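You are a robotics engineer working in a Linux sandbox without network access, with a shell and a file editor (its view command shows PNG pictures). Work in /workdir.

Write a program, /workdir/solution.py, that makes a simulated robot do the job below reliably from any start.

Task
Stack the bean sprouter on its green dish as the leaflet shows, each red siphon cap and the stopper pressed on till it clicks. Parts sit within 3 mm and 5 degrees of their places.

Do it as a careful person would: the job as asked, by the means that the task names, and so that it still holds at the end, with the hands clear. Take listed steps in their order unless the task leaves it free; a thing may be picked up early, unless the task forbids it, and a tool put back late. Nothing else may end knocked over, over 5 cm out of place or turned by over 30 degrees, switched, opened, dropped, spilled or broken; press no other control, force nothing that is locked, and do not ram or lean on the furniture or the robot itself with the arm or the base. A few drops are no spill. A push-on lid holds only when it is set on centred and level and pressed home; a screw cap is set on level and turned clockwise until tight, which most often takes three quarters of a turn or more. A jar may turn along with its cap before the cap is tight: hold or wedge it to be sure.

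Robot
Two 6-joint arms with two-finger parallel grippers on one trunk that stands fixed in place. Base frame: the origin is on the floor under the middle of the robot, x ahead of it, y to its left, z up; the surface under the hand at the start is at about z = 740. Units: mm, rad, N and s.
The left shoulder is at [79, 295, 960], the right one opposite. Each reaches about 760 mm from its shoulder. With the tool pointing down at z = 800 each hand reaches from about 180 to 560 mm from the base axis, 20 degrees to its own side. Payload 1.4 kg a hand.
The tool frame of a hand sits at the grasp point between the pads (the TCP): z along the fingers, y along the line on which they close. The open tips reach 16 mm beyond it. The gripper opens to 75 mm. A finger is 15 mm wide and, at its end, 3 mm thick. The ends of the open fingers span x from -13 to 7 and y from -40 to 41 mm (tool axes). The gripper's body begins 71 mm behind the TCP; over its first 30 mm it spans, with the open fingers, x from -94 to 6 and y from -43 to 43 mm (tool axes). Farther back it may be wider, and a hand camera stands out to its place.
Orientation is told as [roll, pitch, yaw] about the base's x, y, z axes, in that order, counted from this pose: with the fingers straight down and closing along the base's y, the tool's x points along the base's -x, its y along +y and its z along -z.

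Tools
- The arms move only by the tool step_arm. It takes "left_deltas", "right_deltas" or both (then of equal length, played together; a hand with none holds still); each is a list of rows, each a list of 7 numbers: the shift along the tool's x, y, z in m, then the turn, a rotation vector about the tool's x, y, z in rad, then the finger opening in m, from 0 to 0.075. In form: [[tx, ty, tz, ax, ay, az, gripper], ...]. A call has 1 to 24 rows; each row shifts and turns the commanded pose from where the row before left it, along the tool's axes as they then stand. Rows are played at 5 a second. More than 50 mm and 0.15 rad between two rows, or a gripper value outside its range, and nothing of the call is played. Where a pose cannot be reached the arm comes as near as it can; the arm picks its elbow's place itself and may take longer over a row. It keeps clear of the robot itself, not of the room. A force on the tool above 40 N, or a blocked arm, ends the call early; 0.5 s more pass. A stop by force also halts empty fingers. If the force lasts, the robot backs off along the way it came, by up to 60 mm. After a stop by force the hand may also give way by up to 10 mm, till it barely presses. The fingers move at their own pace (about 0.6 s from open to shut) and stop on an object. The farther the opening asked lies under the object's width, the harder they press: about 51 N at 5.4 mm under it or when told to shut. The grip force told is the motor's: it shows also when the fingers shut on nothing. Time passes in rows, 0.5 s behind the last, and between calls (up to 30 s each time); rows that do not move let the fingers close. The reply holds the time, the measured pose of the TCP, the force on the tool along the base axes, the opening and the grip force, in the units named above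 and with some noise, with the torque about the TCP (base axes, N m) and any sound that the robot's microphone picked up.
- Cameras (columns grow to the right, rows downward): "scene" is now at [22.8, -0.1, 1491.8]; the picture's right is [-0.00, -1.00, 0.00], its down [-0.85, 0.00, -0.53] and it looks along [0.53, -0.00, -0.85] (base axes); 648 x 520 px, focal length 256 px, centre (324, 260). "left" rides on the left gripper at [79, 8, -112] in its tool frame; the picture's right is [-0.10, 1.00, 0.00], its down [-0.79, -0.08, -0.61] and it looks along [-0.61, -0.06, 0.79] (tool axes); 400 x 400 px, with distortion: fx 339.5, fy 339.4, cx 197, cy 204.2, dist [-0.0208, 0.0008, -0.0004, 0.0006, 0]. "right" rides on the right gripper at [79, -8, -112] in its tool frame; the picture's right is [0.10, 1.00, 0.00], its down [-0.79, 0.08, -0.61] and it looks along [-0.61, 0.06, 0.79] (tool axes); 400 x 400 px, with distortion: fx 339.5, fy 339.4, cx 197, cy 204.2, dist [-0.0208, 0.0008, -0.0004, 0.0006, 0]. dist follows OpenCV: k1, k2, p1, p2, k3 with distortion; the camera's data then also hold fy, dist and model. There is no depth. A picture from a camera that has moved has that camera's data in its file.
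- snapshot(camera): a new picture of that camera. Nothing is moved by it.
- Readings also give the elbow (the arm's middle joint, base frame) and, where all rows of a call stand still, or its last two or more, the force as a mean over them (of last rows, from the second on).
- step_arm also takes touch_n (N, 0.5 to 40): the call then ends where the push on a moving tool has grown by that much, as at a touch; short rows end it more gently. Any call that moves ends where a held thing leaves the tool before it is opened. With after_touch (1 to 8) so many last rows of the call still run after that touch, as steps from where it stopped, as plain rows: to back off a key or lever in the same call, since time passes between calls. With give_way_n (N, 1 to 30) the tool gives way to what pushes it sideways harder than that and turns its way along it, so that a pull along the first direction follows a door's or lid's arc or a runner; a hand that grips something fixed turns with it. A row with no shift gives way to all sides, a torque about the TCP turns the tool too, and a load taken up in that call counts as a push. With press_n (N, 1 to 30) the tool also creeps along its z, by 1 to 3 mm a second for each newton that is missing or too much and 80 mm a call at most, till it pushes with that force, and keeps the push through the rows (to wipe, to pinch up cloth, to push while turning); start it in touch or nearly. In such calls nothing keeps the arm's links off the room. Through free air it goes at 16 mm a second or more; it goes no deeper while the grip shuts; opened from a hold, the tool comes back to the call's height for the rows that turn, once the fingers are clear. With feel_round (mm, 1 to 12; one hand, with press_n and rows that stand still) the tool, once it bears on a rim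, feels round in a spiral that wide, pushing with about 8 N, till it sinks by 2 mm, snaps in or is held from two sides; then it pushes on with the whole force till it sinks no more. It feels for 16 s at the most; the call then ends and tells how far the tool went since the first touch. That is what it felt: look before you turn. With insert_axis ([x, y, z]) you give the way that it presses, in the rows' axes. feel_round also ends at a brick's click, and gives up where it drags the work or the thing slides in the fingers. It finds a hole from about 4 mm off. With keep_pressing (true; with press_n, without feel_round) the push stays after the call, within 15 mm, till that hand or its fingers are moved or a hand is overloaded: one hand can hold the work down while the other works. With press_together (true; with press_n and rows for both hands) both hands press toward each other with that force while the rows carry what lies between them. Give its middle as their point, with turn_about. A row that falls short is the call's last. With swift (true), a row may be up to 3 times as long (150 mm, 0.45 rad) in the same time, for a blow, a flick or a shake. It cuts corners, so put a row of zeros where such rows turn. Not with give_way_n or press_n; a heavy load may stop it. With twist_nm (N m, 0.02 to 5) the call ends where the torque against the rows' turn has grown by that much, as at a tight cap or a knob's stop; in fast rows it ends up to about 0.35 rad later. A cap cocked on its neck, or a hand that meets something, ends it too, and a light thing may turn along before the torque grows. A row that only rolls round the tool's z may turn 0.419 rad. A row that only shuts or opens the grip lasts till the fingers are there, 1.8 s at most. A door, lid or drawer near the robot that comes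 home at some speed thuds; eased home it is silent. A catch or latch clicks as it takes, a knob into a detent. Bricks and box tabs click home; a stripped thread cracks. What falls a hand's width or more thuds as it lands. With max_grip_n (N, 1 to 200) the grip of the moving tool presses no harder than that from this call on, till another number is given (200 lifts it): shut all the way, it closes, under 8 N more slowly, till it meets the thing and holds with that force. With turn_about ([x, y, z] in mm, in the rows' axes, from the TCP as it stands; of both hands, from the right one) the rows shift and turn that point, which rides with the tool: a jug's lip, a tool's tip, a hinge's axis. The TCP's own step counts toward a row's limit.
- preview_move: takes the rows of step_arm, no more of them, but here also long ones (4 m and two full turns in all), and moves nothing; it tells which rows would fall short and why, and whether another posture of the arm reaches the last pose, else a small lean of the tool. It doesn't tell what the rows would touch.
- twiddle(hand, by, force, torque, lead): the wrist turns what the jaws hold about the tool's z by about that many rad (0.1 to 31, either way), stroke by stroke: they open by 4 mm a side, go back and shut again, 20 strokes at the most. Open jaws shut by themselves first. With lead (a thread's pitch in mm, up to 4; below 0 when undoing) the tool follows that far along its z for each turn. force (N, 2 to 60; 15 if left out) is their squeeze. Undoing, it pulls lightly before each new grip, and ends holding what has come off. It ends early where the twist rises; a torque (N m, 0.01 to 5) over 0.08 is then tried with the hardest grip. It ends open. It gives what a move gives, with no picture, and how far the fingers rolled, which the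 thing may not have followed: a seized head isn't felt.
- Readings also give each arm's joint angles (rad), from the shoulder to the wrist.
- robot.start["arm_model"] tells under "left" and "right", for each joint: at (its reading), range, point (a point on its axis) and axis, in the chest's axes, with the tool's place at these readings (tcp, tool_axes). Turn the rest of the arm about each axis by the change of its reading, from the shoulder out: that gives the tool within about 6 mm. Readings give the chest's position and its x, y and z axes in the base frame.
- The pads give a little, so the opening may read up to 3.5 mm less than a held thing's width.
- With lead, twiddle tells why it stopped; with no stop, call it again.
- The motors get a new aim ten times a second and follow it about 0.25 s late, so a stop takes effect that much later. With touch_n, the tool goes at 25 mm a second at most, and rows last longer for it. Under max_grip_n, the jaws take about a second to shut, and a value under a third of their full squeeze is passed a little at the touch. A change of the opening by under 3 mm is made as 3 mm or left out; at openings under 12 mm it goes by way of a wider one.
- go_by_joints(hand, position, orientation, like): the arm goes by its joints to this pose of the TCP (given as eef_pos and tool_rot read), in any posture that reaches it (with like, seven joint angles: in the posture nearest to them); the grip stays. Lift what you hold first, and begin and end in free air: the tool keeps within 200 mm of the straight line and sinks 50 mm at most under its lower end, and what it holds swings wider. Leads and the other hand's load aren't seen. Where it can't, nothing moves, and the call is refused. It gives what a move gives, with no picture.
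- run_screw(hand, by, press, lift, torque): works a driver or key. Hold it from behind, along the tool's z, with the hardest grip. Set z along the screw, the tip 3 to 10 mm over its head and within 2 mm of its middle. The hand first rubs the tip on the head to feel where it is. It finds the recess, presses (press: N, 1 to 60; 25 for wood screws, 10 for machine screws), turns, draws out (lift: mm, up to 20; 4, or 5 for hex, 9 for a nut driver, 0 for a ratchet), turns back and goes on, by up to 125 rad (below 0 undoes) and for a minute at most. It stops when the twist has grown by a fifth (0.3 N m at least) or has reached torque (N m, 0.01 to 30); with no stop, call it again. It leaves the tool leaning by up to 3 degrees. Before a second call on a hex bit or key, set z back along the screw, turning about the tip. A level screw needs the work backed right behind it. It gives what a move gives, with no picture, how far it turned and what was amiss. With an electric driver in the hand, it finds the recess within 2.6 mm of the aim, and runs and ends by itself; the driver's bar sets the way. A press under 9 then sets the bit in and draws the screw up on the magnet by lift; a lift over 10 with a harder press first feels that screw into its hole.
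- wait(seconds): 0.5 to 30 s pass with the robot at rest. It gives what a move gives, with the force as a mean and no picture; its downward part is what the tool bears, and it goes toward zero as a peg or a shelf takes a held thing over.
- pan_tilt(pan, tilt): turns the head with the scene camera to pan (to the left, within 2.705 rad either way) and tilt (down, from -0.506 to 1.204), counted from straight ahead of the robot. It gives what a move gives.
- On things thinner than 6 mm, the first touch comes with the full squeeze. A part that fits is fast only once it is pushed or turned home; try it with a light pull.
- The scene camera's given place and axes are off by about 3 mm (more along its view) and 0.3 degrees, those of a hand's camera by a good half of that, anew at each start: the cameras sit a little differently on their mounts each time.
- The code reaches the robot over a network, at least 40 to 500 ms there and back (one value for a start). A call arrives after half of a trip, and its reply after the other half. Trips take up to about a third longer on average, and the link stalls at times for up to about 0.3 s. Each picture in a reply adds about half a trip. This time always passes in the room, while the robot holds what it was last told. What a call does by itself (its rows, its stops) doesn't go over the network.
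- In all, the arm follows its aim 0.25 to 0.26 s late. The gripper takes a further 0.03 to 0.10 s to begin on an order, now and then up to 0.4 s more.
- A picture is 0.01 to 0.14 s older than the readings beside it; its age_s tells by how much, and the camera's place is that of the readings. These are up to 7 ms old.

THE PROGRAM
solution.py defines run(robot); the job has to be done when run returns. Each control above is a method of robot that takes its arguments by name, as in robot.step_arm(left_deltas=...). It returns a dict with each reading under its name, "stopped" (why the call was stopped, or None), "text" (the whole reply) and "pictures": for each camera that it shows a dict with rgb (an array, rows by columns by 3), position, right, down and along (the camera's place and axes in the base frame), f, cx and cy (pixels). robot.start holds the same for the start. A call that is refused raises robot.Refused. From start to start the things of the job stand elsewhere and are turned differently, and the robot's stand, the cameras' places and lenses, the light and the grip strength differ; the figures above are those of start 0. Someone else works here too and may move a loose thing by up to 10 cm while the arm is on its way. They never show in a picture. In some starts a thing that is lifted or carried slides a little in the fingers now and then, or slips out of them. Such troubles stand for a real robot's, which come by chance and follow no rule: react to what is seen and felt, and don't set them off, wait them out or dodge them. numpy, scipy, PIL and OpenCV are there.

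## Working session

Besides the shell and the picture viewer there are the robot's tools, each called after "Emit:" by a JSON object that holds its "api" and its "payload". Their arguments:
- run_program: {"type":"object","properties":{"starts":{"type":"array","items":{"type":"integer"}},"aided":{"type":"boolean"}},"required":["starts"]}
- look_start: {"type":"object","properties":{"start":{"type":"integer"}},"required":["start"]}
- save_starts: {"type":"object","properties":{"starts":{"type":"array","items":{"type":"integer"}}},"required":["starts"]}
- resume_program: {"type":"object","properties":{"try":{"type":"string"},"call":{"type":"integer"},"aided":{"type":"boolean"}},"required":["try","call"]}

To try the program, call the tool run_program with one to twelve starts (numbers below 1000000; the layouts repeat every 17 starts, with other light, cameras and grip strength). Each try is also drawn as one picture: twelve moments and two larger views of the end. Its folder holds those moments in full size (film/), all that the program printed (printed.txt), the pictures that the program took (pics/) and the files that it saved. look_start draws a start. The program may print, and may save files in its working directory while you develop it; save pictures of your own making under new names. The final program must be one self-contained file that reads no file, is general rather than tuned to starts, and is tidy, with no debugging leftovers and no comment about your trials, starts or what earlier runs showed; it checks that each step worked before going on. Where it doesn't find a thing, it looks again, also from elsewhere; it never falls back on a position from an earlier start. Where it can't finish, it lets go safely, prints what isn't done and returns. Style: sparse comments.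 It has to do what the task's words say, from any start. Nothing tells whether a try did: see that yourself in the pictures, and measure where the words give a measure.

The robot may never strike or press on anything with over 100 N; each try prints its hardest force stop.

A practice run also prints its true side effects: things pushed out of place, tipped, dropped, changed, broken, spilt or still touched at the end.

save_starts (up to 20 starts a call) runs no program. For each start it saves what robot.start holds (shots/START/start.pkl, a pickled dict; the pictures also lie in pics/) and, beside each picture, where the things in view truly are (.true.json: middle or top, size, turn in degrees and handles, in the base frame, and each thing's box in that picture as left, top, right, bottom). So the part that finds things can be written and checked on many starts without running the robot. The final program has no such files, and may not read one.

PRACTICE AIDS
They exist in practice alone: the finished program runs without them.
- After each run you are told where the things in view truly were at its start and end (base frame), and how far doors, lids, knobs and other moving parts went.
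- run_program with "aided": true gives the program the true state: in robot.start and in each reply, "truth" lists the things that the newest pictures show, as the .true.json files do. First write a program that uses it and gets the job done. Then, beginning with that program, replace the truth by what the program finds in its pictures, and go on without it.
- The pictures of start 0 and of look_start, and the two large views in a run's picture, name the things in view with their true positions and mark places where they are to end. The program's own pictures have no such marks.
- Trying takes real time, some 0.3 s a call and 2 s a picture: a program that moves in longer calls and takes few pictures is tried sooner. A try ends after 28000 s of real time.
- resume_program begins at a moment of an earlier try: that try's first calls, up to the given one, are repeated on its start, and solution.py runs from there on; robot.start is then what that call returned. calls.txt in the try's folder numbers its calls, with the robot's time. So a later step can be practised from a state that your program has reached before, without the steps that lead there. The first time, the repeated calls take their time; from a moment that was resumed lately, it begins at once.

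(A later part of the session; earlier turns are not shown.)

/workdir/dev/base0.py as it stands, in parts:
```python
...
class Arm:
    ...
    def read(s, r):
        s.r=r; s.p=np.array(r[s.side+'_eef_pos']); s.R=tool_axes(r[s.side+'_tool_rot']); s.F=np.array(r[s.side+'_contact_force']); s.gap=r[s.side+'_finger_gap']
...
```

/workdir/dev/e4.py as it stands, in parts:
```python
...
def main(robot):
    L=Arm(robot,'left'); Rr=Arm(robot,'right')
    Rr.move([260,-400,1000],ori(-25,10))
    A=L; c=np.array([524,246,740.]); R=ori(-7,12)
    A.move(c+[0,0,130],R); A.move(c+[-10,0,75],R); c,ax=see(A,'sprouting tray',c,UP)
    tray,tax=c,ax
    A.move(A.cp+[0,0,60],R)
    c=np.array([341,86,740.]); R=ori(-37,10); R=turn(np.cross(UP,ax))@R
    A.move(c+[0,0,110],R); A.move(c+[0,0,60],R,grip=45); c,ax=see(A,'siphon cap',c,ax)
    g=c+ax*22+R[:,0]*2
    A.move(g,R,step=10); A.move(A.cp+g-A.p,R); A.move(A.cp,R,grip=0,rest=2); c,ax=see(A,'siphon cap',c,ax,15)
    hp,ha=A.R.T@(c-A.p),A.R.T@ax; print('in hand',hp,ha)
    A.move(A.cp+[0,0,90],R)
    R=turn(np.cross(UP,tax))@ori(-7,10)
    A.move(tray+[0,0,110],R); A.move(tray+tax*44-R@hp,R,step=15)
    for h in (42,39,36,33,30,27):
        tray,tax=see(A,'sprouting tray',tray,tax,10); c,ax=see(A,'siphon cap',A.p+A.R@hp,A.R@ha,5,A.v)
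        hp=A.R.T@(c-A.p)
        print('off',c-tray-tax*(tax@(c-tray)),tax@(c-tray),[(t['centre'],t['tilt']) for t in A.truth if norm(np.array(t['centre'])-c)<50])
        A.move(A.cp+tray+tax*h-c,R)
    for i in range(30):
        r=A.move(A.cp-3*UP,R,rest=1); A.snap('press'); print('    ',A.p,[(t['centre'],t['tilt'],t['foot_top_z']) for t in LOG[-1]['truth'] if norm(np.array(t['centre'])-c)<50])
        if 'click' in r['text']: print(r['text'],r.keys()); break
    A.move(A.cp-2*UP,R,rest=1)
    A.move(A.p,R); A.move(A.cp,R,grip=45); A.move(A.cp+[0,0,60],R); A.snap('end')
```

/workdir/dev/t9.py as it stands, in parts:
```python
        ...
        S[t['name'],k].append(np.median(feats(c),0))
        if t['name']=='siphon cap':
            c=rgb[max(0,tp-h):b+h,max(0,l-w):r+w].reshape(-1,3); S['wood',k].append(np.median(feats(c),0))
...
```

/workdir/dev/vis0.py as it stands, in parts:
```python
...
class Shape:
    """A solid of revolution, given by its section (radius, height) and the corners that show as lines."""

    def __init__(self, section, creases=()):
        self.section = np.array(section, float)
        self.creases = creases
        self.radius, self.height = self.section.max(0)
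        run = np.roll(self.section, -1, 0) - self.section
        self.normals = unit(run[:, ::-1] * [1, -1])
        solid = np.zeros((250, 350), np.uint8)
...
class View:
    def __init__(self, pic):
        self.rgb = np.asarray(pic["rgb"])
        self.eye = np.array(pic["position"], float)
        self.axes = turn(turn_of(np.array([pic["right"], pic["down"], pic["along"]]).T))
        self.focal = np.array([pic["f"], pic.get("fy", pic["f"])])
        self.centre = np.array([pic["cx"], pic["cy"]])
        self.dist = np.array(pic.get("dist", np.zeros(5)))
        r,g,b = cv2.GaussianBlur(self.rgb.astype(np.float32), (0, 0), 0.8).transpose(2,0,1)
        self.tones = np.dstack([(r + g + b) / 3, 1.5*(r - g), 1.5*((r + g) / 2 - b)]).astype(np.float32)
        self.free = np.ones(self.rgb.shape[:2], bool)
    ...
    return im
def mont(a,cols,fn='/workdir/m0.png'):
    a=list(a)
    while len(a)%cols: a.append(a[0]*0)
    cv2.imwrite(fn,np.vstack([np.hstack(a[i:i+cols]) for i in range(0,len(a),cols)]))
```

```bash
mkdir -p /workdir/src; cd /workdir/src; cat > a_geo.py <<'EOF'
"""Stacks the bean sprouter on its dish. Units: mm, rad, N."""
import itertools
from dataclasses import dataclass, field, replace

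import cv2
import numpy as np
from scipy import ndimage
from scipy.spatial.transform import Rotation

TABLE = 740.0
UP = np.array([0.0, 0.0, 1.0])
FLAT = np.array([1.0, 1.0, 0.0])
DOWN_AXES = np.diag([-1.0, 1.0, -1.0])


# Geometry

def norm(v):
    return np.linalg.norm(v, axis=-1)


def unit(v):
    return v / np.maximum(norm(v), 1e-9)[..., None]


def turn(vector):
    return cv2.Rodrigues(np.asarray(vector, float))[0]


def turn_of(matrix):
    return Rotation.from_matrix(matrix).as_rotvec()


def angle_between(a, b):
    return np.arctan2(norm(np.cross(a, b)), a @ b)


def turn_between(a, b):
    return turn(unit(np.cross(a, b)) * angle_between(a, b))


def angle_about(axis, a, b):
    return np.arctan2(np.linalg.det([axis, a, b]), a @ b - (axis @ a) * (axis @ b))


def leaning(yaw, pitch):
    """Tool axes with level jaws and the fingers leaning by pitch toward the heading yaw."""
    return turn(UP * yaw) @ turn([0, -pitch, 0]) @ DOWN_AXES


@dataclass(eq=False)
class Pose:
    pos: np.ndarray
    axes: np.ndarray

    def shifted(self, shift):
        return Pose(self.pos + shift, self.axes)

    def inverse(self):
        return Pose(-self.pos @ self.axes, self.axes.T)

    def carry(self, points):
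        return self.pos + points @ self.axes.T


class Shape:
    """A solid of revolution, given by its section (radius, height) and the corners that show as lines."""

    def __init__(self, name, colour, section, creases=()):
        self.name, self.colour, self.creases = name, colour, creases
        self.section = np.array(section, float)
        self.radius, self.height = self.section.max(0)
        self.small = self.radius < 30
        self.normals = unit((np.roll(self.section, -1, 0) - self.section)[:, ::-1] * [1, -1])
        solid = np.zeros((250, 350), np.uint8)
        cv2.fillPoly(solid, [np.int32(np.round(5 * self.section)) + [0, 5]], 1)
        self.solid = cv2.erode(solid, np.ones((3, 3))) > 0


SPIGOT = [(59, 0), (61.5, 3), (61.5, 6.8), (66, 6.8)]
DISH = Shape("dish", "green", [(0, 0), (62, 0), (66, 6), (66, 40), (62.6, 40), (61.1, 38), (61.1, 4), (0, 4)], [3])
TRAY = Shape("tray", "white", [(0, 0), *SPIGOT, (66, 44), (64.1, 44), (62.6, 42), (62.6, 9), (5, 9), (5, 22),
                               (3.5, 24), (1.7, 24), (1.7, 9), (0, 9)], [12])
LID = Shape("lid", "green", [(9, 0), *SPIGOT, (66, 10.3), (18.1, 14), (16.1, 16), (16.1, 26), (10.7, 26), (9, 24)],
            [10])
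CAP = Shape("siphon cap", "red", [(0, 0), (10.05, 0), (10.05, 20.4), (8.2, 23), (0, 23)], [3])
STOPPER = Shape("stopper", "white", [(0, 0), (7, 0), (8.5, 1.5), (8.5, 10), (13, 10), (13, 22.8), (11.9, 24), (0, 24)])


@dataclass(eq=False)
class Thing:
    shape: Shape
    foot: np.ndarray
    axis: np.ndarray = field(default_factory=UP.copy)
    match: float = 0.0

    def at(self, height):
        return self.foot + self.axis * height

    @property
    def middle(self):
        return self.at(self.shape.height / 2)

    @property
    def tilt(self):
        return angle_between(self.axis, UP)

    @property
    def half_height(self):
        return self.shape.height / 2 * abs(self.axis[2]) + self.shape.radius * np.sin(self.tilt)

    def shifted(self, shift):
        return replace(self, foot=self.foot + shift)

    def carried(self, pose):
        return replace(self, foot=pose.carry(self.foot), axis=pose.axes @ self.axis)

    def pointing(self, axis):
        return replace(self, foot=self.middle - axis * self.shape.height / 2, axis=axis)

    def outline(self, eye, spacing):
        """Points and tangents of the contours that face an eye, hidden ones included."""
        section, normals = self.shape.section, self.shape.normals
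        rise = self.axis @ (eye - self.foot)
        away, toward = norm(eye - self.at(rise)), unit(eye - self.at(rise))
        points, tangents = [], []
        for k, ((r, z), (next_r, next_z)) in enumerate(zip(section, np.roll(section, -1, 0))):
            if r == 0:
                continue
            before, after = normals[k - 1], normals[k]
            a = np.linspace(0, 2 * np.pi, max(16, int(2 * np.pi * r / spacing)), endpoint=False)
            sight = np.c_[away * np.cos(a) - r, np.full(len(a), rise - z)]
            faces = (sight @ before > 0).astype(int) + (sight @ after > 0)
            convex = before[0] * after[1] > before[1] * after[0]
            a = a[(faces == 1) & convex | (faces == 2) & (k in self.shape.creases)]
            points.append(np.c_[r * np.cos(a), r * np.sin(a), np.full(len(a), z)])
            tangents.append(np.c_[-np.sin(a), np.cos(a), np.zeros(len(a))])
            if next_r == r and next_z - z > 5 and away > r:
                heights = np.arange(z + 0.5, next_z, spacing)[:, None]
                for side in (-1, 1):
                    points.append([r * r / away, side * r * np.sqrt(1 - (r / away) ** 2), 0] + heights * UP)
                    tangents.append(0 * heights + UP)
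        frame = np.array([toward, np.cross(self.axis, toward), self.axis])
        return self.foot + np.vstack(points) @ frame, np.vstack(tangents) @ frame

    def hides(self, eye, points):
        rays, start = unit(eye - points), points - self.foot
        t = np.arange(0.4, 150, 0.8)
        z = (start @ self.axis)[:, None] + (rays @ self.axis)[:, None] * t
        rr = (start * start).sum(1)[:, None] + 2 * (start * rays).sum(1)[:, None] * t + t * t - z * z
        rows, columns = np.int32(5 * z + 5.5), np.int32(5 * np.sqrt(np.maximum(rr, 0)) + 0.5)
        return self.shape.solid[np.clip(rows, 0, 249), np.minimum(columns, 349)].any(1)


EOF
cat > b_vis.py <<'EOF'
# Vision

CELL = 2.0
MAP = np.dstack(np.meshgrid(np.arange(160, 860, CELL), np.arange(-700, 660, CELL), 0.0, indexing="ij"))


def disc(radius):
    size = 2 * int(radius) + 1
    return cv2.getStructuringElement(cv2.MORPH_ELLIPSE, (size, size))


def ramp(value, low, high):
    return np.clip((value - low) / (high - low), 0, 1)


def camera_pose(picture):
    axes = np.array([picture["right"], picture["down"], picture["along"]]).T
    return Pose(np.array(picture["position"], float), turn(turn_of(axes)))


class View:
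    """A picture with its camera. Pixels that are not free are hidden by something and are left out."""

    def __init__(self, picture, camera):
        self.eye, self.axes = camera.pos, camera.axes
        self.focal = np.array([picture["f"], picture.get("fy", picture["f"])])
        self.centre = np.array([picture["cx"], picture["cy"]])
        self.dist = np.array(picture.get("dist", np.zeros(5)), float)
        r, g, b = cv2.split(cv2.GaussianBlur(np.float32(picture["rgb"]), (0, 0), 0.8))
        self.rgb = picture["rgb"]  #DBG
        total = r + g + b + 1
        self.tones = np.dstack([total / 3, 1.5 * (r - g), 1.5 * ((r + g) / 2 - b)])
        self.free = np.ones(r.shape, bool)
        purple, warm = (r - 2 * g + b) / total, (r - b) / total
        pale = (abs(purple) < 0.04) & (abs(warm) < 0.09) & (total > 1.25 * np.median(total))
        warm = warm - (np.median(warm[pale]) if pale.sum() > 100 else 0)
        self.colours = {
            "red": ramp(purple, 0.1, 0.26),
            "green": ramp(-purple, 0.04, 0.08) * ramp((g - r) / total, -0.02, 0.02),
            "blue": ramp(-warm, 0.06, 0.14),
            "white": ramp(abs(purple), 0.07, 0.035) * ramp(abs(warm), 0.13, 0.05)
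            * ramp(total / np.median(total), 0.55, 0.85)}

    def project(self, points):
        c = (points - self.eye) @ self.axes
        x, y = c[..., 0] / np.maximum(c[..., 2], 1), c[..., 1] / np.maximum(c[..., 2], 1)
        k1, k2, p1, p2, k3 = self.dist
        rr = np.minimum(x * x + y * y, 1.5)
        k = 1 + rr * (k1 + rr * (k2 + rr * k3))
        bent = [x * k + 2 * p1 * x * y + p2 * (rr + 2 * x * x), y * k + p1 * (rr + 2 * y * y) + 2 * p2 * x * y]
        return np.stack(bent, -1) * self.focal + self.centre

    def ray(self, pixel):
        xy = ((pixel - self.centre) / self.focal).reshape(1, 1, 2)
        return unit(self.axes @ np.append(cv2.undistortPoints(xy, np.eye(3), self.dist), 1))

    def scale(self, thing):
        return self.focal[0] / norm(thing.middle - self.eye)

    @staticmethod
    def sample(image, pixels):
        return cv2.remap(image, np.float32(pixels), None, cv2.INTER_LINEAR, borderMode=cv2.BORDER_REPLICATE)

    def shows(self, pixels):
        size = np.array(self.free.shape[::-1])
        index = np.int32(np.round(np.clip(pixels, 0, size - 1)))
        return ((pixels > 3) & (pixels < size - 4)).all(-1) & self.free[index[..., 1], index[..., 0]]

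    def cover(self, points, margin=0):
        """The pixels within the convex hull of some points."""
        mask = np.zeros(self.free.shape, np.uint8)
        pixels = np.int32(np.round(np.clip(self.project(points), -9999, 9999)))
        cv2.fillConvexPoly(mask, cv2.convexHull(pixels), 1)
        return cv2.dilate(mask, disc(margin)) > 0

    def silhouette(self, thing, margin=0):
        return self.cover(thing.outline(self.eye, 4)[0], margin)

    def tint(self, thing):
        """The share of a thing's silhouette that has its colour."""
        inside = self.silhouette(thing) & self.free
        return self.colours[thing.shape.colour][inside].sum() / (inside.sum() + 1)

    def spots(self, shape, floor=TABLE):
        """Places where a patch of the shape's colour and size stands out, the likeliest first."""
        pixels = self.project(MAP + UP * (floor + shape.height / 2))
        seen = np.float32(self.shows(pixels))
        colour = self.sample(self.colours[shape.colour], pixels) * seen
        rim = shape.radius + 0.35 * shape.height
        kernels = [np.float32(disc(r / CELL)) for r in (shape.radius, rim, rim + 14)]
        sums, areas = ([cv2.filter2D(image, -1, k, borderType=cv2.BORDER_CONSTANT) for k in kernels]
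                       for image in (colour, seen))
        score = (sums[0] / np.maximum(areas[0], 0.6 * kernels[0].sum())
                 - (sums[2] - sums[1]) / (areas[2] - areas[1] + 1) * (1.5 if shape.small else 0.7))
        found = []
        while score.max() > 0.4 and len(found) < 8:
            place = MAP.reshape(-1, 3)[score.argmax()]
            found.append(Thing(shape, place + UP * floor, match=score.max()))
            score[norm(MAP - place) < 1.7 * shape.radius] = 0
        return found

    def contour(self, thing, spacing, others=()):
        """The visible contour of a thing: points, their pixels and the normals in the picture."""
        points, tangents = thing.outline(self.eye, spacing / self.scale(thing))
        for other in (thing, *others):
            keep = ~other.hides(self.eye, points)
            points, tangents = points[keep], tangents[keep]
        pixels = self.project(points)
        return points, pixels, unit(self.project(points + 0.2 * tangents) - pixels)[:, ::-1] * [1, -1]

    def search(self, thing, within, others=()):
        """Shifts a thing across the picture, by some mm at most, to where edges and colour match best."""
        small, reach = thing.shape.small, int(within * self.scale(thing)) + 1
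        _, pixels, normals = self.contour(thing, 2 if small else 4, others)
        bins = np.int32(np.round(np.arctan2(normals[:, 1], normals[:, 0]) / np.pi * 12)) % 12
        tones = cv2.GaussianBlur(self.tones, (0, 0), 1)
        gx, gy = cv2.Sobel(tones, cv2.CV_32F, 1, 0) / 8, cv2.Sobel(tones, cv2.CV_32F, 0, 1) / 8
        strength = np.hypot(norm(gx), norm(gy)) + 1e-3
        weight = (0.2 + cv2.dilate(self.colours[thing.shape.colour], disc(3))) * self.free
        score = np.zeros((2 * reach + 1, 2 * reach + 1))
        near = ((pixels > -reach) & (pixels < np.array(self.free.shape[::-1]) + reach - 1)).all(1)
        for k in range(12):
            across = norm(gx * np.cos(k * np.pi / 12) + gy * np.sin(k * np.pi / 12))
            edge = np.float32((across / strength) ** 12 * across / (across + 6) * weight)
            edge = np.pad(cv2.GaussianBlur(cv2.dilate(edge, disc(1)), (0, 0), 1 if small else 1.5), 2 * reach)
            for x, y in np.int32(np.round(pixels[near & (bins == k)])) + reach:
                score += edge[y:y + 2 * reach + 1, x:x + 2 * reach + 1]
        shift = np.array(np.unravel_index(score.argmax(), score.shape))[::-1] - reach
        swing = turn_between(thing.middle - self.eye, self.ray(self.project(thing.middle) + shift))
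        return thing.shifted(self.eye + swing @ (thing.middle - self.eye) - thing.middle)

    def edges(self, pixels, normals, reach):
        """How far along each normal the nearest clear edge lies, and how clear it is."""
        steps = np.arange(-reach - 1, reach + 1.01, 0.5)
        line = pixels[:, None] + normals[:, None] * steps[:, None]
        tones = self.sample(self.tones, line)
        slope = norm(tones[:, 2:] - tones[:, :-2]) * self.shows(line[:, 1:-1])
        a, b, c, steps = slope[:, :-2], slope[:, 1:-1], slope[:, 2:], steps[2:-2]
        peak = (b >= a) & (b > c) & (a > 0) & (c > 0)
        best = np.arange(len(pixels)), (np.sqrt(b) * peak * np.exp(-(steps / reach) ** 2)).argmax(1)
        a, b, c, peak = a[best], b[best], c[best], peak[best]
        offsets = steps[best[1]] + peak * 0.25 * (a - c) / np.minimum(a - 2 * b + c, -1e-6)
        return offsets, peak * b * b / (b * b + 64) * self.shows(pixels)

    def fit(self, guess, tilt, others=(), slide=20.0, reach=None):
        """Fits a thing's contour to the edges; tilt and slide tell how far off the guess may be."""
        thing, prior = guess, np.repeat([slide, tilt], [3, 2]) ** -2.0
        for span in np.round(np.geomspace(reach or (5 if guess.shape.small else 9), 1.6, 7)):
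            points, pixels, normals = self.contour(thing, 1.5 if thing.shape.small else 3, others)
            shown = self.shows(pixels).sum()
            if shown < 15:
                return replace(guess, match=0.0)
            offsets, clear = self.edges(pixels, normals, span)
            hinges = np.linalg.svd(thing.axis[None])[2][1:]
            motions = [*np.eye(3), *(np.cross(hinge, points - thing.foot) for hinge in hinges)]
            slopes = np.array([((self.project(points + 1e-3 * m) - pixels) * normals).sum(1) for m in motions]).T * 1e3
            back = np.r_[guess.foot - thing.foot, hinges @ np.cross(thing.axis, guess.axis)]
            step = np.zeros(5)
            for share in (1, 0.5, 0.3, 0.25):
                weights = clear / (1 + ((offsets - slopes @ step) / (share * span)) ** 2) ** 2 / (0.5 * span) ** 2
                step = np.linalg.solve(slopes.T * weights @ slopes + np.diag(prior),
                                       slopes.T * weights @ offsets + prior * back)
            hits = (abs(offsets - slopes @ step) < 1) & (clear > 0.2)
            thing = Thing(thing.shape, thing.foot + step[:3], turn(step[3:] @ hinges) @ thing.axis,
                          hits.sum() / max(shown, 0.3 * len(pixels)))
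        dbg_fit(self, thing, pixels + normals * (slopes @ step)[:, None], hits)  #DBG
        return thing

    def locate(self, guess, within, tilt, others=()):
        """The thing near a guess, or None where the picture does not show it."""
        thing = self.fit(self.search(guess, within, others), tilt, others)
        return thing if thing.match > 0.45 and self.tint(thing) > 0.4 else None


EOF
cat > /workdir/dev/dbg.py <<'EOF'


import pickle as _pk, time as _time
np.set_printoptions(suppress=True, precision=1, linewidth=220)
_LOG = []
_NOTES = []
_VIEWS = []
_TRUTH = [[]]
def dbg(*a):
    _NOTES.append('[%d] ' % len(_LOG) + ' '.join(('%.2f' % x) if isinstance(x, (float, np.floating)) else ('%s %s tilt%s m%.2f' % (x.shape.name, x.foot, np.degrees(x.axis[:2]), x.match)) if isinstance(x, Thing) else str(x) for x in a))
def dbg_fit(view, thing, px, hits):
    if globals().get('_KEEP'):
        if not hasattr(view, 'marks'):
            view.marks = []; _VIEWS.append((len(_LOG), view.rgb, view.marks, view.free))
        view.marks.append((px[view.shows(px)], hits[view.shows(px)], thing))
def dbg_truth(p, r=30):
    return ' ; '.join('%s %s z%s t%s' % (t['name'].split()[-1], t['centre'][:2], t['foot_top_z'][0], t['tilt']) for t in _TRUTH[0] if np.hypot(t['centre'][0] - p[0], t['centre'][1] - p[1]) < r)
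def dbg_draw(v, sc=1.0):
    n, rgb, marks, free = v
    im = rgb[..., ::-1].copy(); im[~free] = im[~free] * np.array([.8, .8, 1.]) + [0, 0, 0]
    im[(cv2.morphologyEx(free.astype(np.uint8), cv2.MORPH_GRADIENT, np.ones((2, 2))) > 0)] = (255, 0, 255)
    im = cv2.resize(im, None, fx=sc, fy=sc, interpolation=cv2.INTER_CUBIC)
    for px, hits, t in marks:
        for u, h in zip(px, hits): cv2.circle(im, tuple(np.int32(np.round((u + .5) * sc - .5))), 1 if sc > 1.4 else 0, (255, 0, 0) if h else (0, 255, 255), -1)
    cv2.putText(im, str(n), (4, 14), 0, .5, (0, 255, 255)); return im
def mont(a, cols, fn='/workdir/m0.png'):
    a = list(a); h = max(i.shape[0] for i in a); w = max(i.shape[1] for i in a)
    a = [cv2.copyMakeBorder(i, 0, h - i.shape[0], 0, w - i.shape[1], 0) for i in a]
    while len(a) % cols: a.append(a[0] * 0)
    cv2.imwrite(fn, np.vstack([np.hstack(a[i:i + cols]) for i in range(0, len(a), cols)]))
EOF
cat > /workdir/dev/lib.py <<'EOF'
import glob
exec(compile(''.join(open(f).read() for f in sorted(glob.glob('/workdir/src/*.py')))+open('/workdir/dev/dbg.py').read(),'/workdir/dev/all.py','exec'))
open('/workdir/dev/all.py','w').write(''.join(open(f).read() for f in sorted(glob.glob('/workdir/src/*.py')))+open('/workdir/dev/dbg.py').read())
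_KEEP=True
SH={'sprouter dish':DISH,'sprouting tray':TRAY,'sprouter lid':LID,'siphon cap':CAP,'sprouter stopper':STOPPER}
EOF
cd /workdir/dev; cat > t10.py <<'EOF'
from lib import *
import lib,pickle,time
for d in sorted(glob.glob('/workdir/runs/00[89]*')):
    e=[e for e in pickle.load(open(d+'/log.pkl','rb')) if e['kind']=='scene'][0]; v=View(e['pic'],camera_pose(e['pic']))
    t0=time.time(); out=[]
    for name,sh in SH.items():
        T=[np.array(t['centre']) for t in e['truth'] if t['name']==name]; o=[]
        for s in v.spots(sh):
            if not sh.small:
                f=v.fit(v.search(s,14),0.02,slide=5,reach=3); err=min(norm(f.middle-c) for c in T)
                o.append('%s%.2f/%.2f/%.2f(%d)'%('' if err<25 else 'X',s.match,f.match,v.tint(f),err))
            else:
                err=min(norm(s.middle-c) for c in T); o.append('%s%.2f(%d)'%('' if err<25 else 'X%s'%s.foot[:2],s.match,err))
        out.append(sh.name[-4:]+' '+' '.join(o))
    print(d[-2:],'%.1fs'%(time.time()-t0),' | '.join(out))
EOF
python3 t10.py
```

```text
17 3.8s dish 0.92/0.82/0.73(7) X0.90/0.52/0.73(358) | tray 0.94/0.88/0.94(4) 0.92/0.88/0.95(4) 0.89/0.94/0.94(3) X0.83/0.45/0.63(368) X0.65/0.31/0.95(270) X0.61/0.32/0.85(419) X0.61/0.50/0.88(332) X0.61/0.44/0.63(536) | lid 0.92/0.90/0.88(5) X0.92/0.71/0.86(362) |  cap 0.93(4) 0.89(5) 0.80(2) | pper 0.99(1) X[518. 656.]0.66(572) X[740. 118.]0.61(285) X[ 182. -660.]0.56(795) X[750. 358.]0.52(399) X[732.  78.]0.47(276) X[196. 222.]0.46(292) X[ 720. -220.]0.40(404)
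18 4.1s dish 0.98/0.86/0.87(9) X0.97/0.54/0.80(256) X0.41/0.60/0.29(185) | tray 0.98/0.88/0.95(9) 0.94/0.89/0.90(8) 0.94/0.87/0.95(10) X0.80/0.52/0.60(388) X0.65/0.34/0.88(281) X0.63/0.58/0.92(286) X0.63/0.44/0.82(428) X0.58/0.42/0.79(382) | lid 0.98/0.88/0.95(6) X0.94/0.71/0.97(273) X0.42/0.30/0.38(399) |  cap 0.86(5) 0.85(7) 0.85(6) | pper 0.99(8) X[ 160. -468.]0.61(472) X[696. 226.]0.58(417) X[204. 228.]0.53(334) X[714. 316.]0.52(493) X[ 202. -654.]0.52(628) X[ 384. -444.]0.49(391) X[208. 130.]0.46(255)
19 4.2s dish 0.97/0.84/0.87(9) X0.96/0.59/0.78(253) X0.57/0.39/0.31(378) | tray 0.99/0.92/0.97(6) 0.93/0.90/0.97(9) 0.90/0.93/0.98(10) X0.82/0.23/0.66(406) X0.71/0.43/0.76(180) X0.63/0.41/0.88(347) X0.61/0.40/0.87(442) X0.58/0.63/0.79(299) | lid 0.98/0.89/0.95(6) X0.94/0.62/0.96(266) X0.58/0.51/0.41(418) |  cap 0.83(7) 0.82(6) 0.81(4) | pper 1.00(6) X[758. 200.]0.62(468) X[ 178. -672.]0.57(781) X[780. 418.]0.52(575) X[756. 150.]0.48(458) X[256. 224.]0.43(131) X[200. 262.]0.40(190)
20 4.3s dish 0.97/0.85/0.84(8) X0.93/0.46/0.78(298) X0.40/0.40/0.29(288) | tray 0.99/0.94/0.93(8) 0.98/0.93/0.95(7) 0.96/0.94/0.95(8) X0.79/0.40/0.60(411) X0.65/0.36/0.74(186) X0.63/0.34/0.85(436) X0.62/0.56/0.77(296) X0.58/0.53/0.87(351) | lid X0.95/0.67/0.95(308) 0.94/0.96/0.94(8) X0.43/0.39/0.39(445) |  cap 0.90(6) 0.90(5) 0.89(5) | pper 0.99(7) X[760. 240.]0.61(502) X[772. 414.]0.53(660) X[196. 262.]0.44(531) X[ 742. -698.]0.44(575) X[750. 196.]0.41(459)
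21 4.7s dish 0.98/0.87/0.84(9) X0.97/0.65/0.76(253) X0.50/0.50/0.30(228) X0.41/0.44/0.16(267) | tray 0.96/0.92/0.92(9) 0.92/0.89/0.94(12) 0.89/0.85/0.96(9) X0.81/0.44/0.61(381) X0.69/0.35/0.86(334) X0.68/0.31/0.87(265) X0.64/0.49/0.80(484) X0.63/0.18/0.94(205) | lid 0.98/0.89/0.95(7) X0.92/0.73/0.97(272) X0.44/0.37/0.40(373) X0.40/0.31/0.23(523) |  cap 0.83(6) 0.81(5) 0.81(6) | pper 0.98(8) X[ 172. -648.]0.66(725) X[850. 310.]0.63(479) X[842. 428.]0.57(555) X[814. 300.]0.56(445) X[306. 240.]0.53(283) X[814. 420.]0.52(531) X[198. 222.]0.49(346)
22 4.0s dish 0.99/0.85/0.87(7) X0.96/0.58/0.81(238) X0.41/0.53/0.28(282) | tray 0.96/0.95/0.96(7) 0.93/0.82/0.96(6) 0.85/0.85/0.97(7) X0.80/0.26/0.61(378) X0.69/0.34/0.97(289) X0.62/0.40/0.78(225) X0.62/0.34/0.83(385) X0.60/0.51/0.87(296) | lid 0.98/0.91/0.95(4) X0.96/0.62/0.97(249) X0.43/0.29/0.38(460) |  cap 0.91(5) 0.90(4) 0.79(5) | pper 0.99(5) X[ 170. -620.]0.66(839) X[726. 432.]0.56(419) X[ 534. -700.]0.55(906) X[ 762. -684.]0.50(956) X[720. 386.]0.43(390) X[196. 294.]0.41(210)
23 3.6s dish 0.98/0.89/0.87(6) X0.97/0.48/0.81(259) X0.41/0.47/0.28(281) | tray 1.00/0.88/0.96(6) 0.96/0.89/0.96(4) 0.91/0.94/0.97(8) X0.79/0.21/0.62(341) X0.68/0.38/0.94(343) X0.59/0.49/0.74(262) X0.59/0.38/0.74(457) X0.58/0.28/0.54(333) | lid 0.98/0.80/0.96(3) X0.95/0.60/0.96(275) X0.42/0.38/0.38(420) |  cap 0.84(3) 0.82(4) 0.79(4) | pper 0.99(5) X[720. 254.]0.60(333) X[738. 418.]0.52(432) X[198. 312.]0.49(271) X[206. 208.]0.48(212) X[714. 206.]0.42(314)
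24 3.5s dish X0.98/0.55/0.77(302) 0.97/0.85/0.85(10) X0.41/0.40/0.28(207) | tray 1.00/0.89/0.97(9) 0.95/0.82/0.97(7) 0.94/0.75/0.96(7) X0.79/0.47/0.62(357) X0.73/0.32/0.85(384) X0.68/0.29/0.94(237) X0.64/0.31/0.84(466) X0.64/0.34/0.74(272) | lid 0.99/0.85/0.97(7) X0.94/0.65/0.95(319) X0.44/0.37/0.37(435) |  cap 0.86(6) 0.82(3) 0.81(4) | pper 0.99(7) X[560. 646.]0.57(716) X[772. 314.]0.52(489) X[734. 216.]0.46(391) X[750. 310.]0.42(472) X[726. 170.]0.40(353)
25 3.0s dish 0.96/0.82/0.82(8) X0.94/0.49/0.78(347) | tray 1.00/0.87/0.97(8) 0.98/0.84/0.97(7) 0.97/0.85/0.97(6) X0.80/0.29/0.61(306) X0.65/0.12/0.85(357) X0.64/0.32/0.63(494) X0.64/0.57/0.93(321) X0.60/0.28/0.96(274) | lid 0.95/0.82/0.94(5) X0.94/0.70/0.93(352) |  cap 0.85(7) 0.83(4) 0.80(3) | pper 0.99(3) X[680. 216.]0.59(398) X[ 188. -658.]0.54(658) X[708. 358.]0.53(515) X[486. 656.]0.52(690) X[198. 264.]0.50(330) X[204. 168.]0.49(247) X[674. 172.]0.46(368)
26 3.3s dish X0.96/0.54/0.79(321) 0.94/0.90/0.77(6) | tray 1.00/0.89/0.96(4) 0.97/0.93/0.92(6) 0.95/0.95/0.95(5) X0.81/0.24/0.63(361) X0.58/0.69/0.93(283) X0.58/0.47/0.75(488) X0.58/0.30/0.78(250) X0.57/0.27/0.86(229) | lid 0.97/0.92/0.94(2) X0.95/0.66/0.90(334) |  cap 0.89(2) 0.89(1) 0.88(2) | pper 0.98(2) X[676. 308.]0.53(548) X[194. 306.]0.53(382) X[198. 196.]0.51(275) X[730. 416.]0.51(663) X[666. 264.]0.43(512)
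27 3.2s dish X0.96/0.63/0.77(275) 0.95/0.80/0.79(7) X0.42/0.45/0.28(236) | tray 0.95/0.87/0.95(6) 0.93/0.92/0.96(7) 0.92/0.97/0.96(4) X0.82/0.43/0.61(350) X0.72/0.34/0.83(323) X0.68/0.43/0.78(475) X0.67/0.51/0.77(256) X0.63/0.54/0.78(209) | lid 0.97/0.91/0.94(3) X0.92/0.72/0.90(276) |  cap 0.93(4) 0.90(3) 0.89(2) | pper 0.99(3) X[766. 404.]0.61(546) X[ 806. -684.]0.58(823) X[302. 266.]0.41(258)
28 3.8s dish 0.96/0.81/0.82(11) X0.96/0.60/0.77(297) X0.57/0.50/0.29(276) | tray 1.00/0.91/0.96(7) 0.93/0.82/0.96(11) 0.92/0.83/0.96(10) X0.82/0.52/0.63(396) X0.69/0.48/0.77(229) X0.69/0.30/0.86(422) X0.63/0.51/0.88(327) X0.52/0.31/0.39(307) | lid 0.97/0.92/0.94(6) X0.94/0.64/0.91(318) X0.54/0.40/0.38(468) |  cap 0.89(5) 0.87(5) 0.86(6) | pper 0.97(11) X[778. 178.]0.60(473) X[736. 322.]0.51(585) X[530. 650.]0.51(877) X[772. 128.]0.48(427) X[ 188. -668.]0.44(559)
29 3.8s dish X0.99/0.61/0.78(351) 0.97/0.83/0.87(5) X0.58/0.45/0.31(254) | tray 0.99/0.82/0.96(4) 0.92/0.88/0.95(5) 0.89/0.93/0.95(4) X0.81/0.52/0.64(338) X0.72/0.49/0.86(293) X0.70/0.38/0.74(255) X0.65/0.41/0.76(378) X0.60/0.19/0.86(226) | lid 0.99/0.94/0.96(1) X0.91/0.75/0.96(360) X0.56/0.29/0.40(404) |  cap 0.85(3) 0.83(3) 0.78(4) | pper 0.99(1) X[754. 314.]0.52(395) X[766. 124.]0.44(308) X[194. 170.]0.43(304) X[ 192. -686.]0.42(777) X[776. 320.]0.42(415) X[298. 162.]0.41(210) X[ 778. -168.]0.41(372)
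30 3.0s dish 0.95/0.78/0.78(9) X0.93/0.51/0.76(228) | tray 1.00/0.94/0.96(8) 0.96/0.83/0.95(8) 0.89/0.90/0.96(6) X0.82/0.43/0.62(343) X0.66/0.35/0.92(279) X0.65/0.56/0.93(268) X0.58/0.36/0.76(229) X0.57/0.20/0.57(324) | lid X0.95/0.62/0.90(246) 0.94/0.84/0.91(5) |  cap 0.87(5) 0.80(5) 0.69(6) | pper 0.96(7) X[724. 216.]0.58(271) X[ 180. -646.]0.54(747) X[744. 420.]0.51(465) X[198. 306.]0.48(505) X[712. 168.]0.46(224)
31 4.1s dish X0.98/0.61/0.79(292) 0.97/0.86/0.83(13) X0.58/0.27/0.30(368) | tray 1.00/0.88/0.95(13) 0.96/0.78/0.96(15) 0.94/0.90/0.95(13) X0.81/0.41/0.61(398) X0.72/0.42/0.74(187) X0.64/0.68/0.79(278) X0.63/0.51/0.87(347) X0.60/0.38/0.85(440) | lid 0.99/0.90/0.96(8) X0.96/0.59/0.93(320) X0.58/0.39/0.40(459) |  cap 0.91(12) 0.85(10) 0.85(10) | pper 0.99(12) X[ 160. -464.]0.63(472) X[750. 164.]0.63(409) X[162. 480.]0.62(596) X[ 206. -660.]0.60(630) X[772. 372.]0.51(566) X[748. 116.]0.49(383) X[204. 228.]0.46(355)
32 3.3s dish X0.99/0.70/0.78(264) 0.98/0.76/0.84(8) X0.43/0.42/0.30(224) | tray 1.00/0.87/0.96(6) 0.95/0.88/0.96(8) 0.90/0.85/0.97(8) X0.80/0.47/0.67(352) X0.70/0.38/0.84(320) X0.66/0.42/0.75(235) X0.59/0.40/0.77(241) X0.54/0.56/0.83(259) | lid 0.99/0.96/0.96(4) X0.96/0.65/0.95(275) X0.44/0.41/0.41(433) |  cap 0.84(4) 0.82(3) 0.78(3) | pper 0.99(7) X[772. 218.]0.58(444) X[750. 268.]0.52(463) X[ 194. -662.]0.45(637) X[772. 272.]0.42(481)
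33 3.4s dish 0.98/0.87/0.83(9) X0.96/0.66/0.77(264) X0.58/0.39/0.31(326) | tray 0.99/0.87/0.94(8) 0.95/0.93/0.94(12) 0.92/0.86/0.95(8) X0.82/0.48/0.62(301) X0.72/0.30/0.78(285) X0.62/0.50/0.88(264) X0.61/0.48/0.84(344) X0.59/0.48/0.63(461) | lid 0.97/0.94/0.94(5) X0.97/0.64/0.95(282) X0.59/0.31/0.42(454) |  cap 0.86(5) 0.82(6) 0.81(6) | pper 0.97(10) X[766. 258.]0.61(288) X[ 202. -668.]0.56(865) X[764. 372.]0.51(348) X[ 160. -470.]0.45(702) X[760. 204.]0.42(265) X[200. 228.]0.42(312)
```

```bash
cd /workdir; grep -E "^off|in hand" runs/007_start8/printed.txt; cd dev; cat > t11.py <<'EOF'
from lib import *
import pickle
L=[e for e in pickle.load(open('../runs/007_start8/log.pkl','rb')) if e['kind']=='snap']
M=[e for e in pickle.load(open('../runs/005_start8/log.pkl','rb')) if e['kind']=='snap' and e['tag']=='held']
mont([e['pic']['rgb'][...,::-1] for e in [L[1],L[2],L[3],L[8]]+M[0::3][:4]],4)
EOF
python3 t11.py
```

```text
in hand [-1.08 -2.24 22.84] [-0.15  0.03 -0.99]
off [3.49 0.68 0.04] 47.676916911345444 [([524.0, 246.0, 762.0], 0), ([530.0, 247.0, 797.0], 1)]
off [-3.36  1.47 -0.  ] 37.97438358729743 [([524.0, 246.0, 762.0], 0), ([523.0, 247.0, 787.0], 0)]
off [0.85 0.67 0.02] 41.26480115981284 [([524.0, 246.0, 762.0], 0), ([527.0, 247.0, 790.0], 1)]
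off [2.17 0.45 0.02] 36.88508395666632 [([524.0, 246.0, 762.0], 0), ([528.0, 247.0, 786.0], 1)]
off [-2.94  0.64 -0.01] 29.905145271519668 [([524.0, 246.0, 762.0], 0), ([523.0, 247.0, 779.0], 1)]
off [-1.15 -0.45 -0.02] 31.546166240546924 [([524.0, 246.0, 762.0], 0), ([526.0, 246.0, 780.0], 1)]
```

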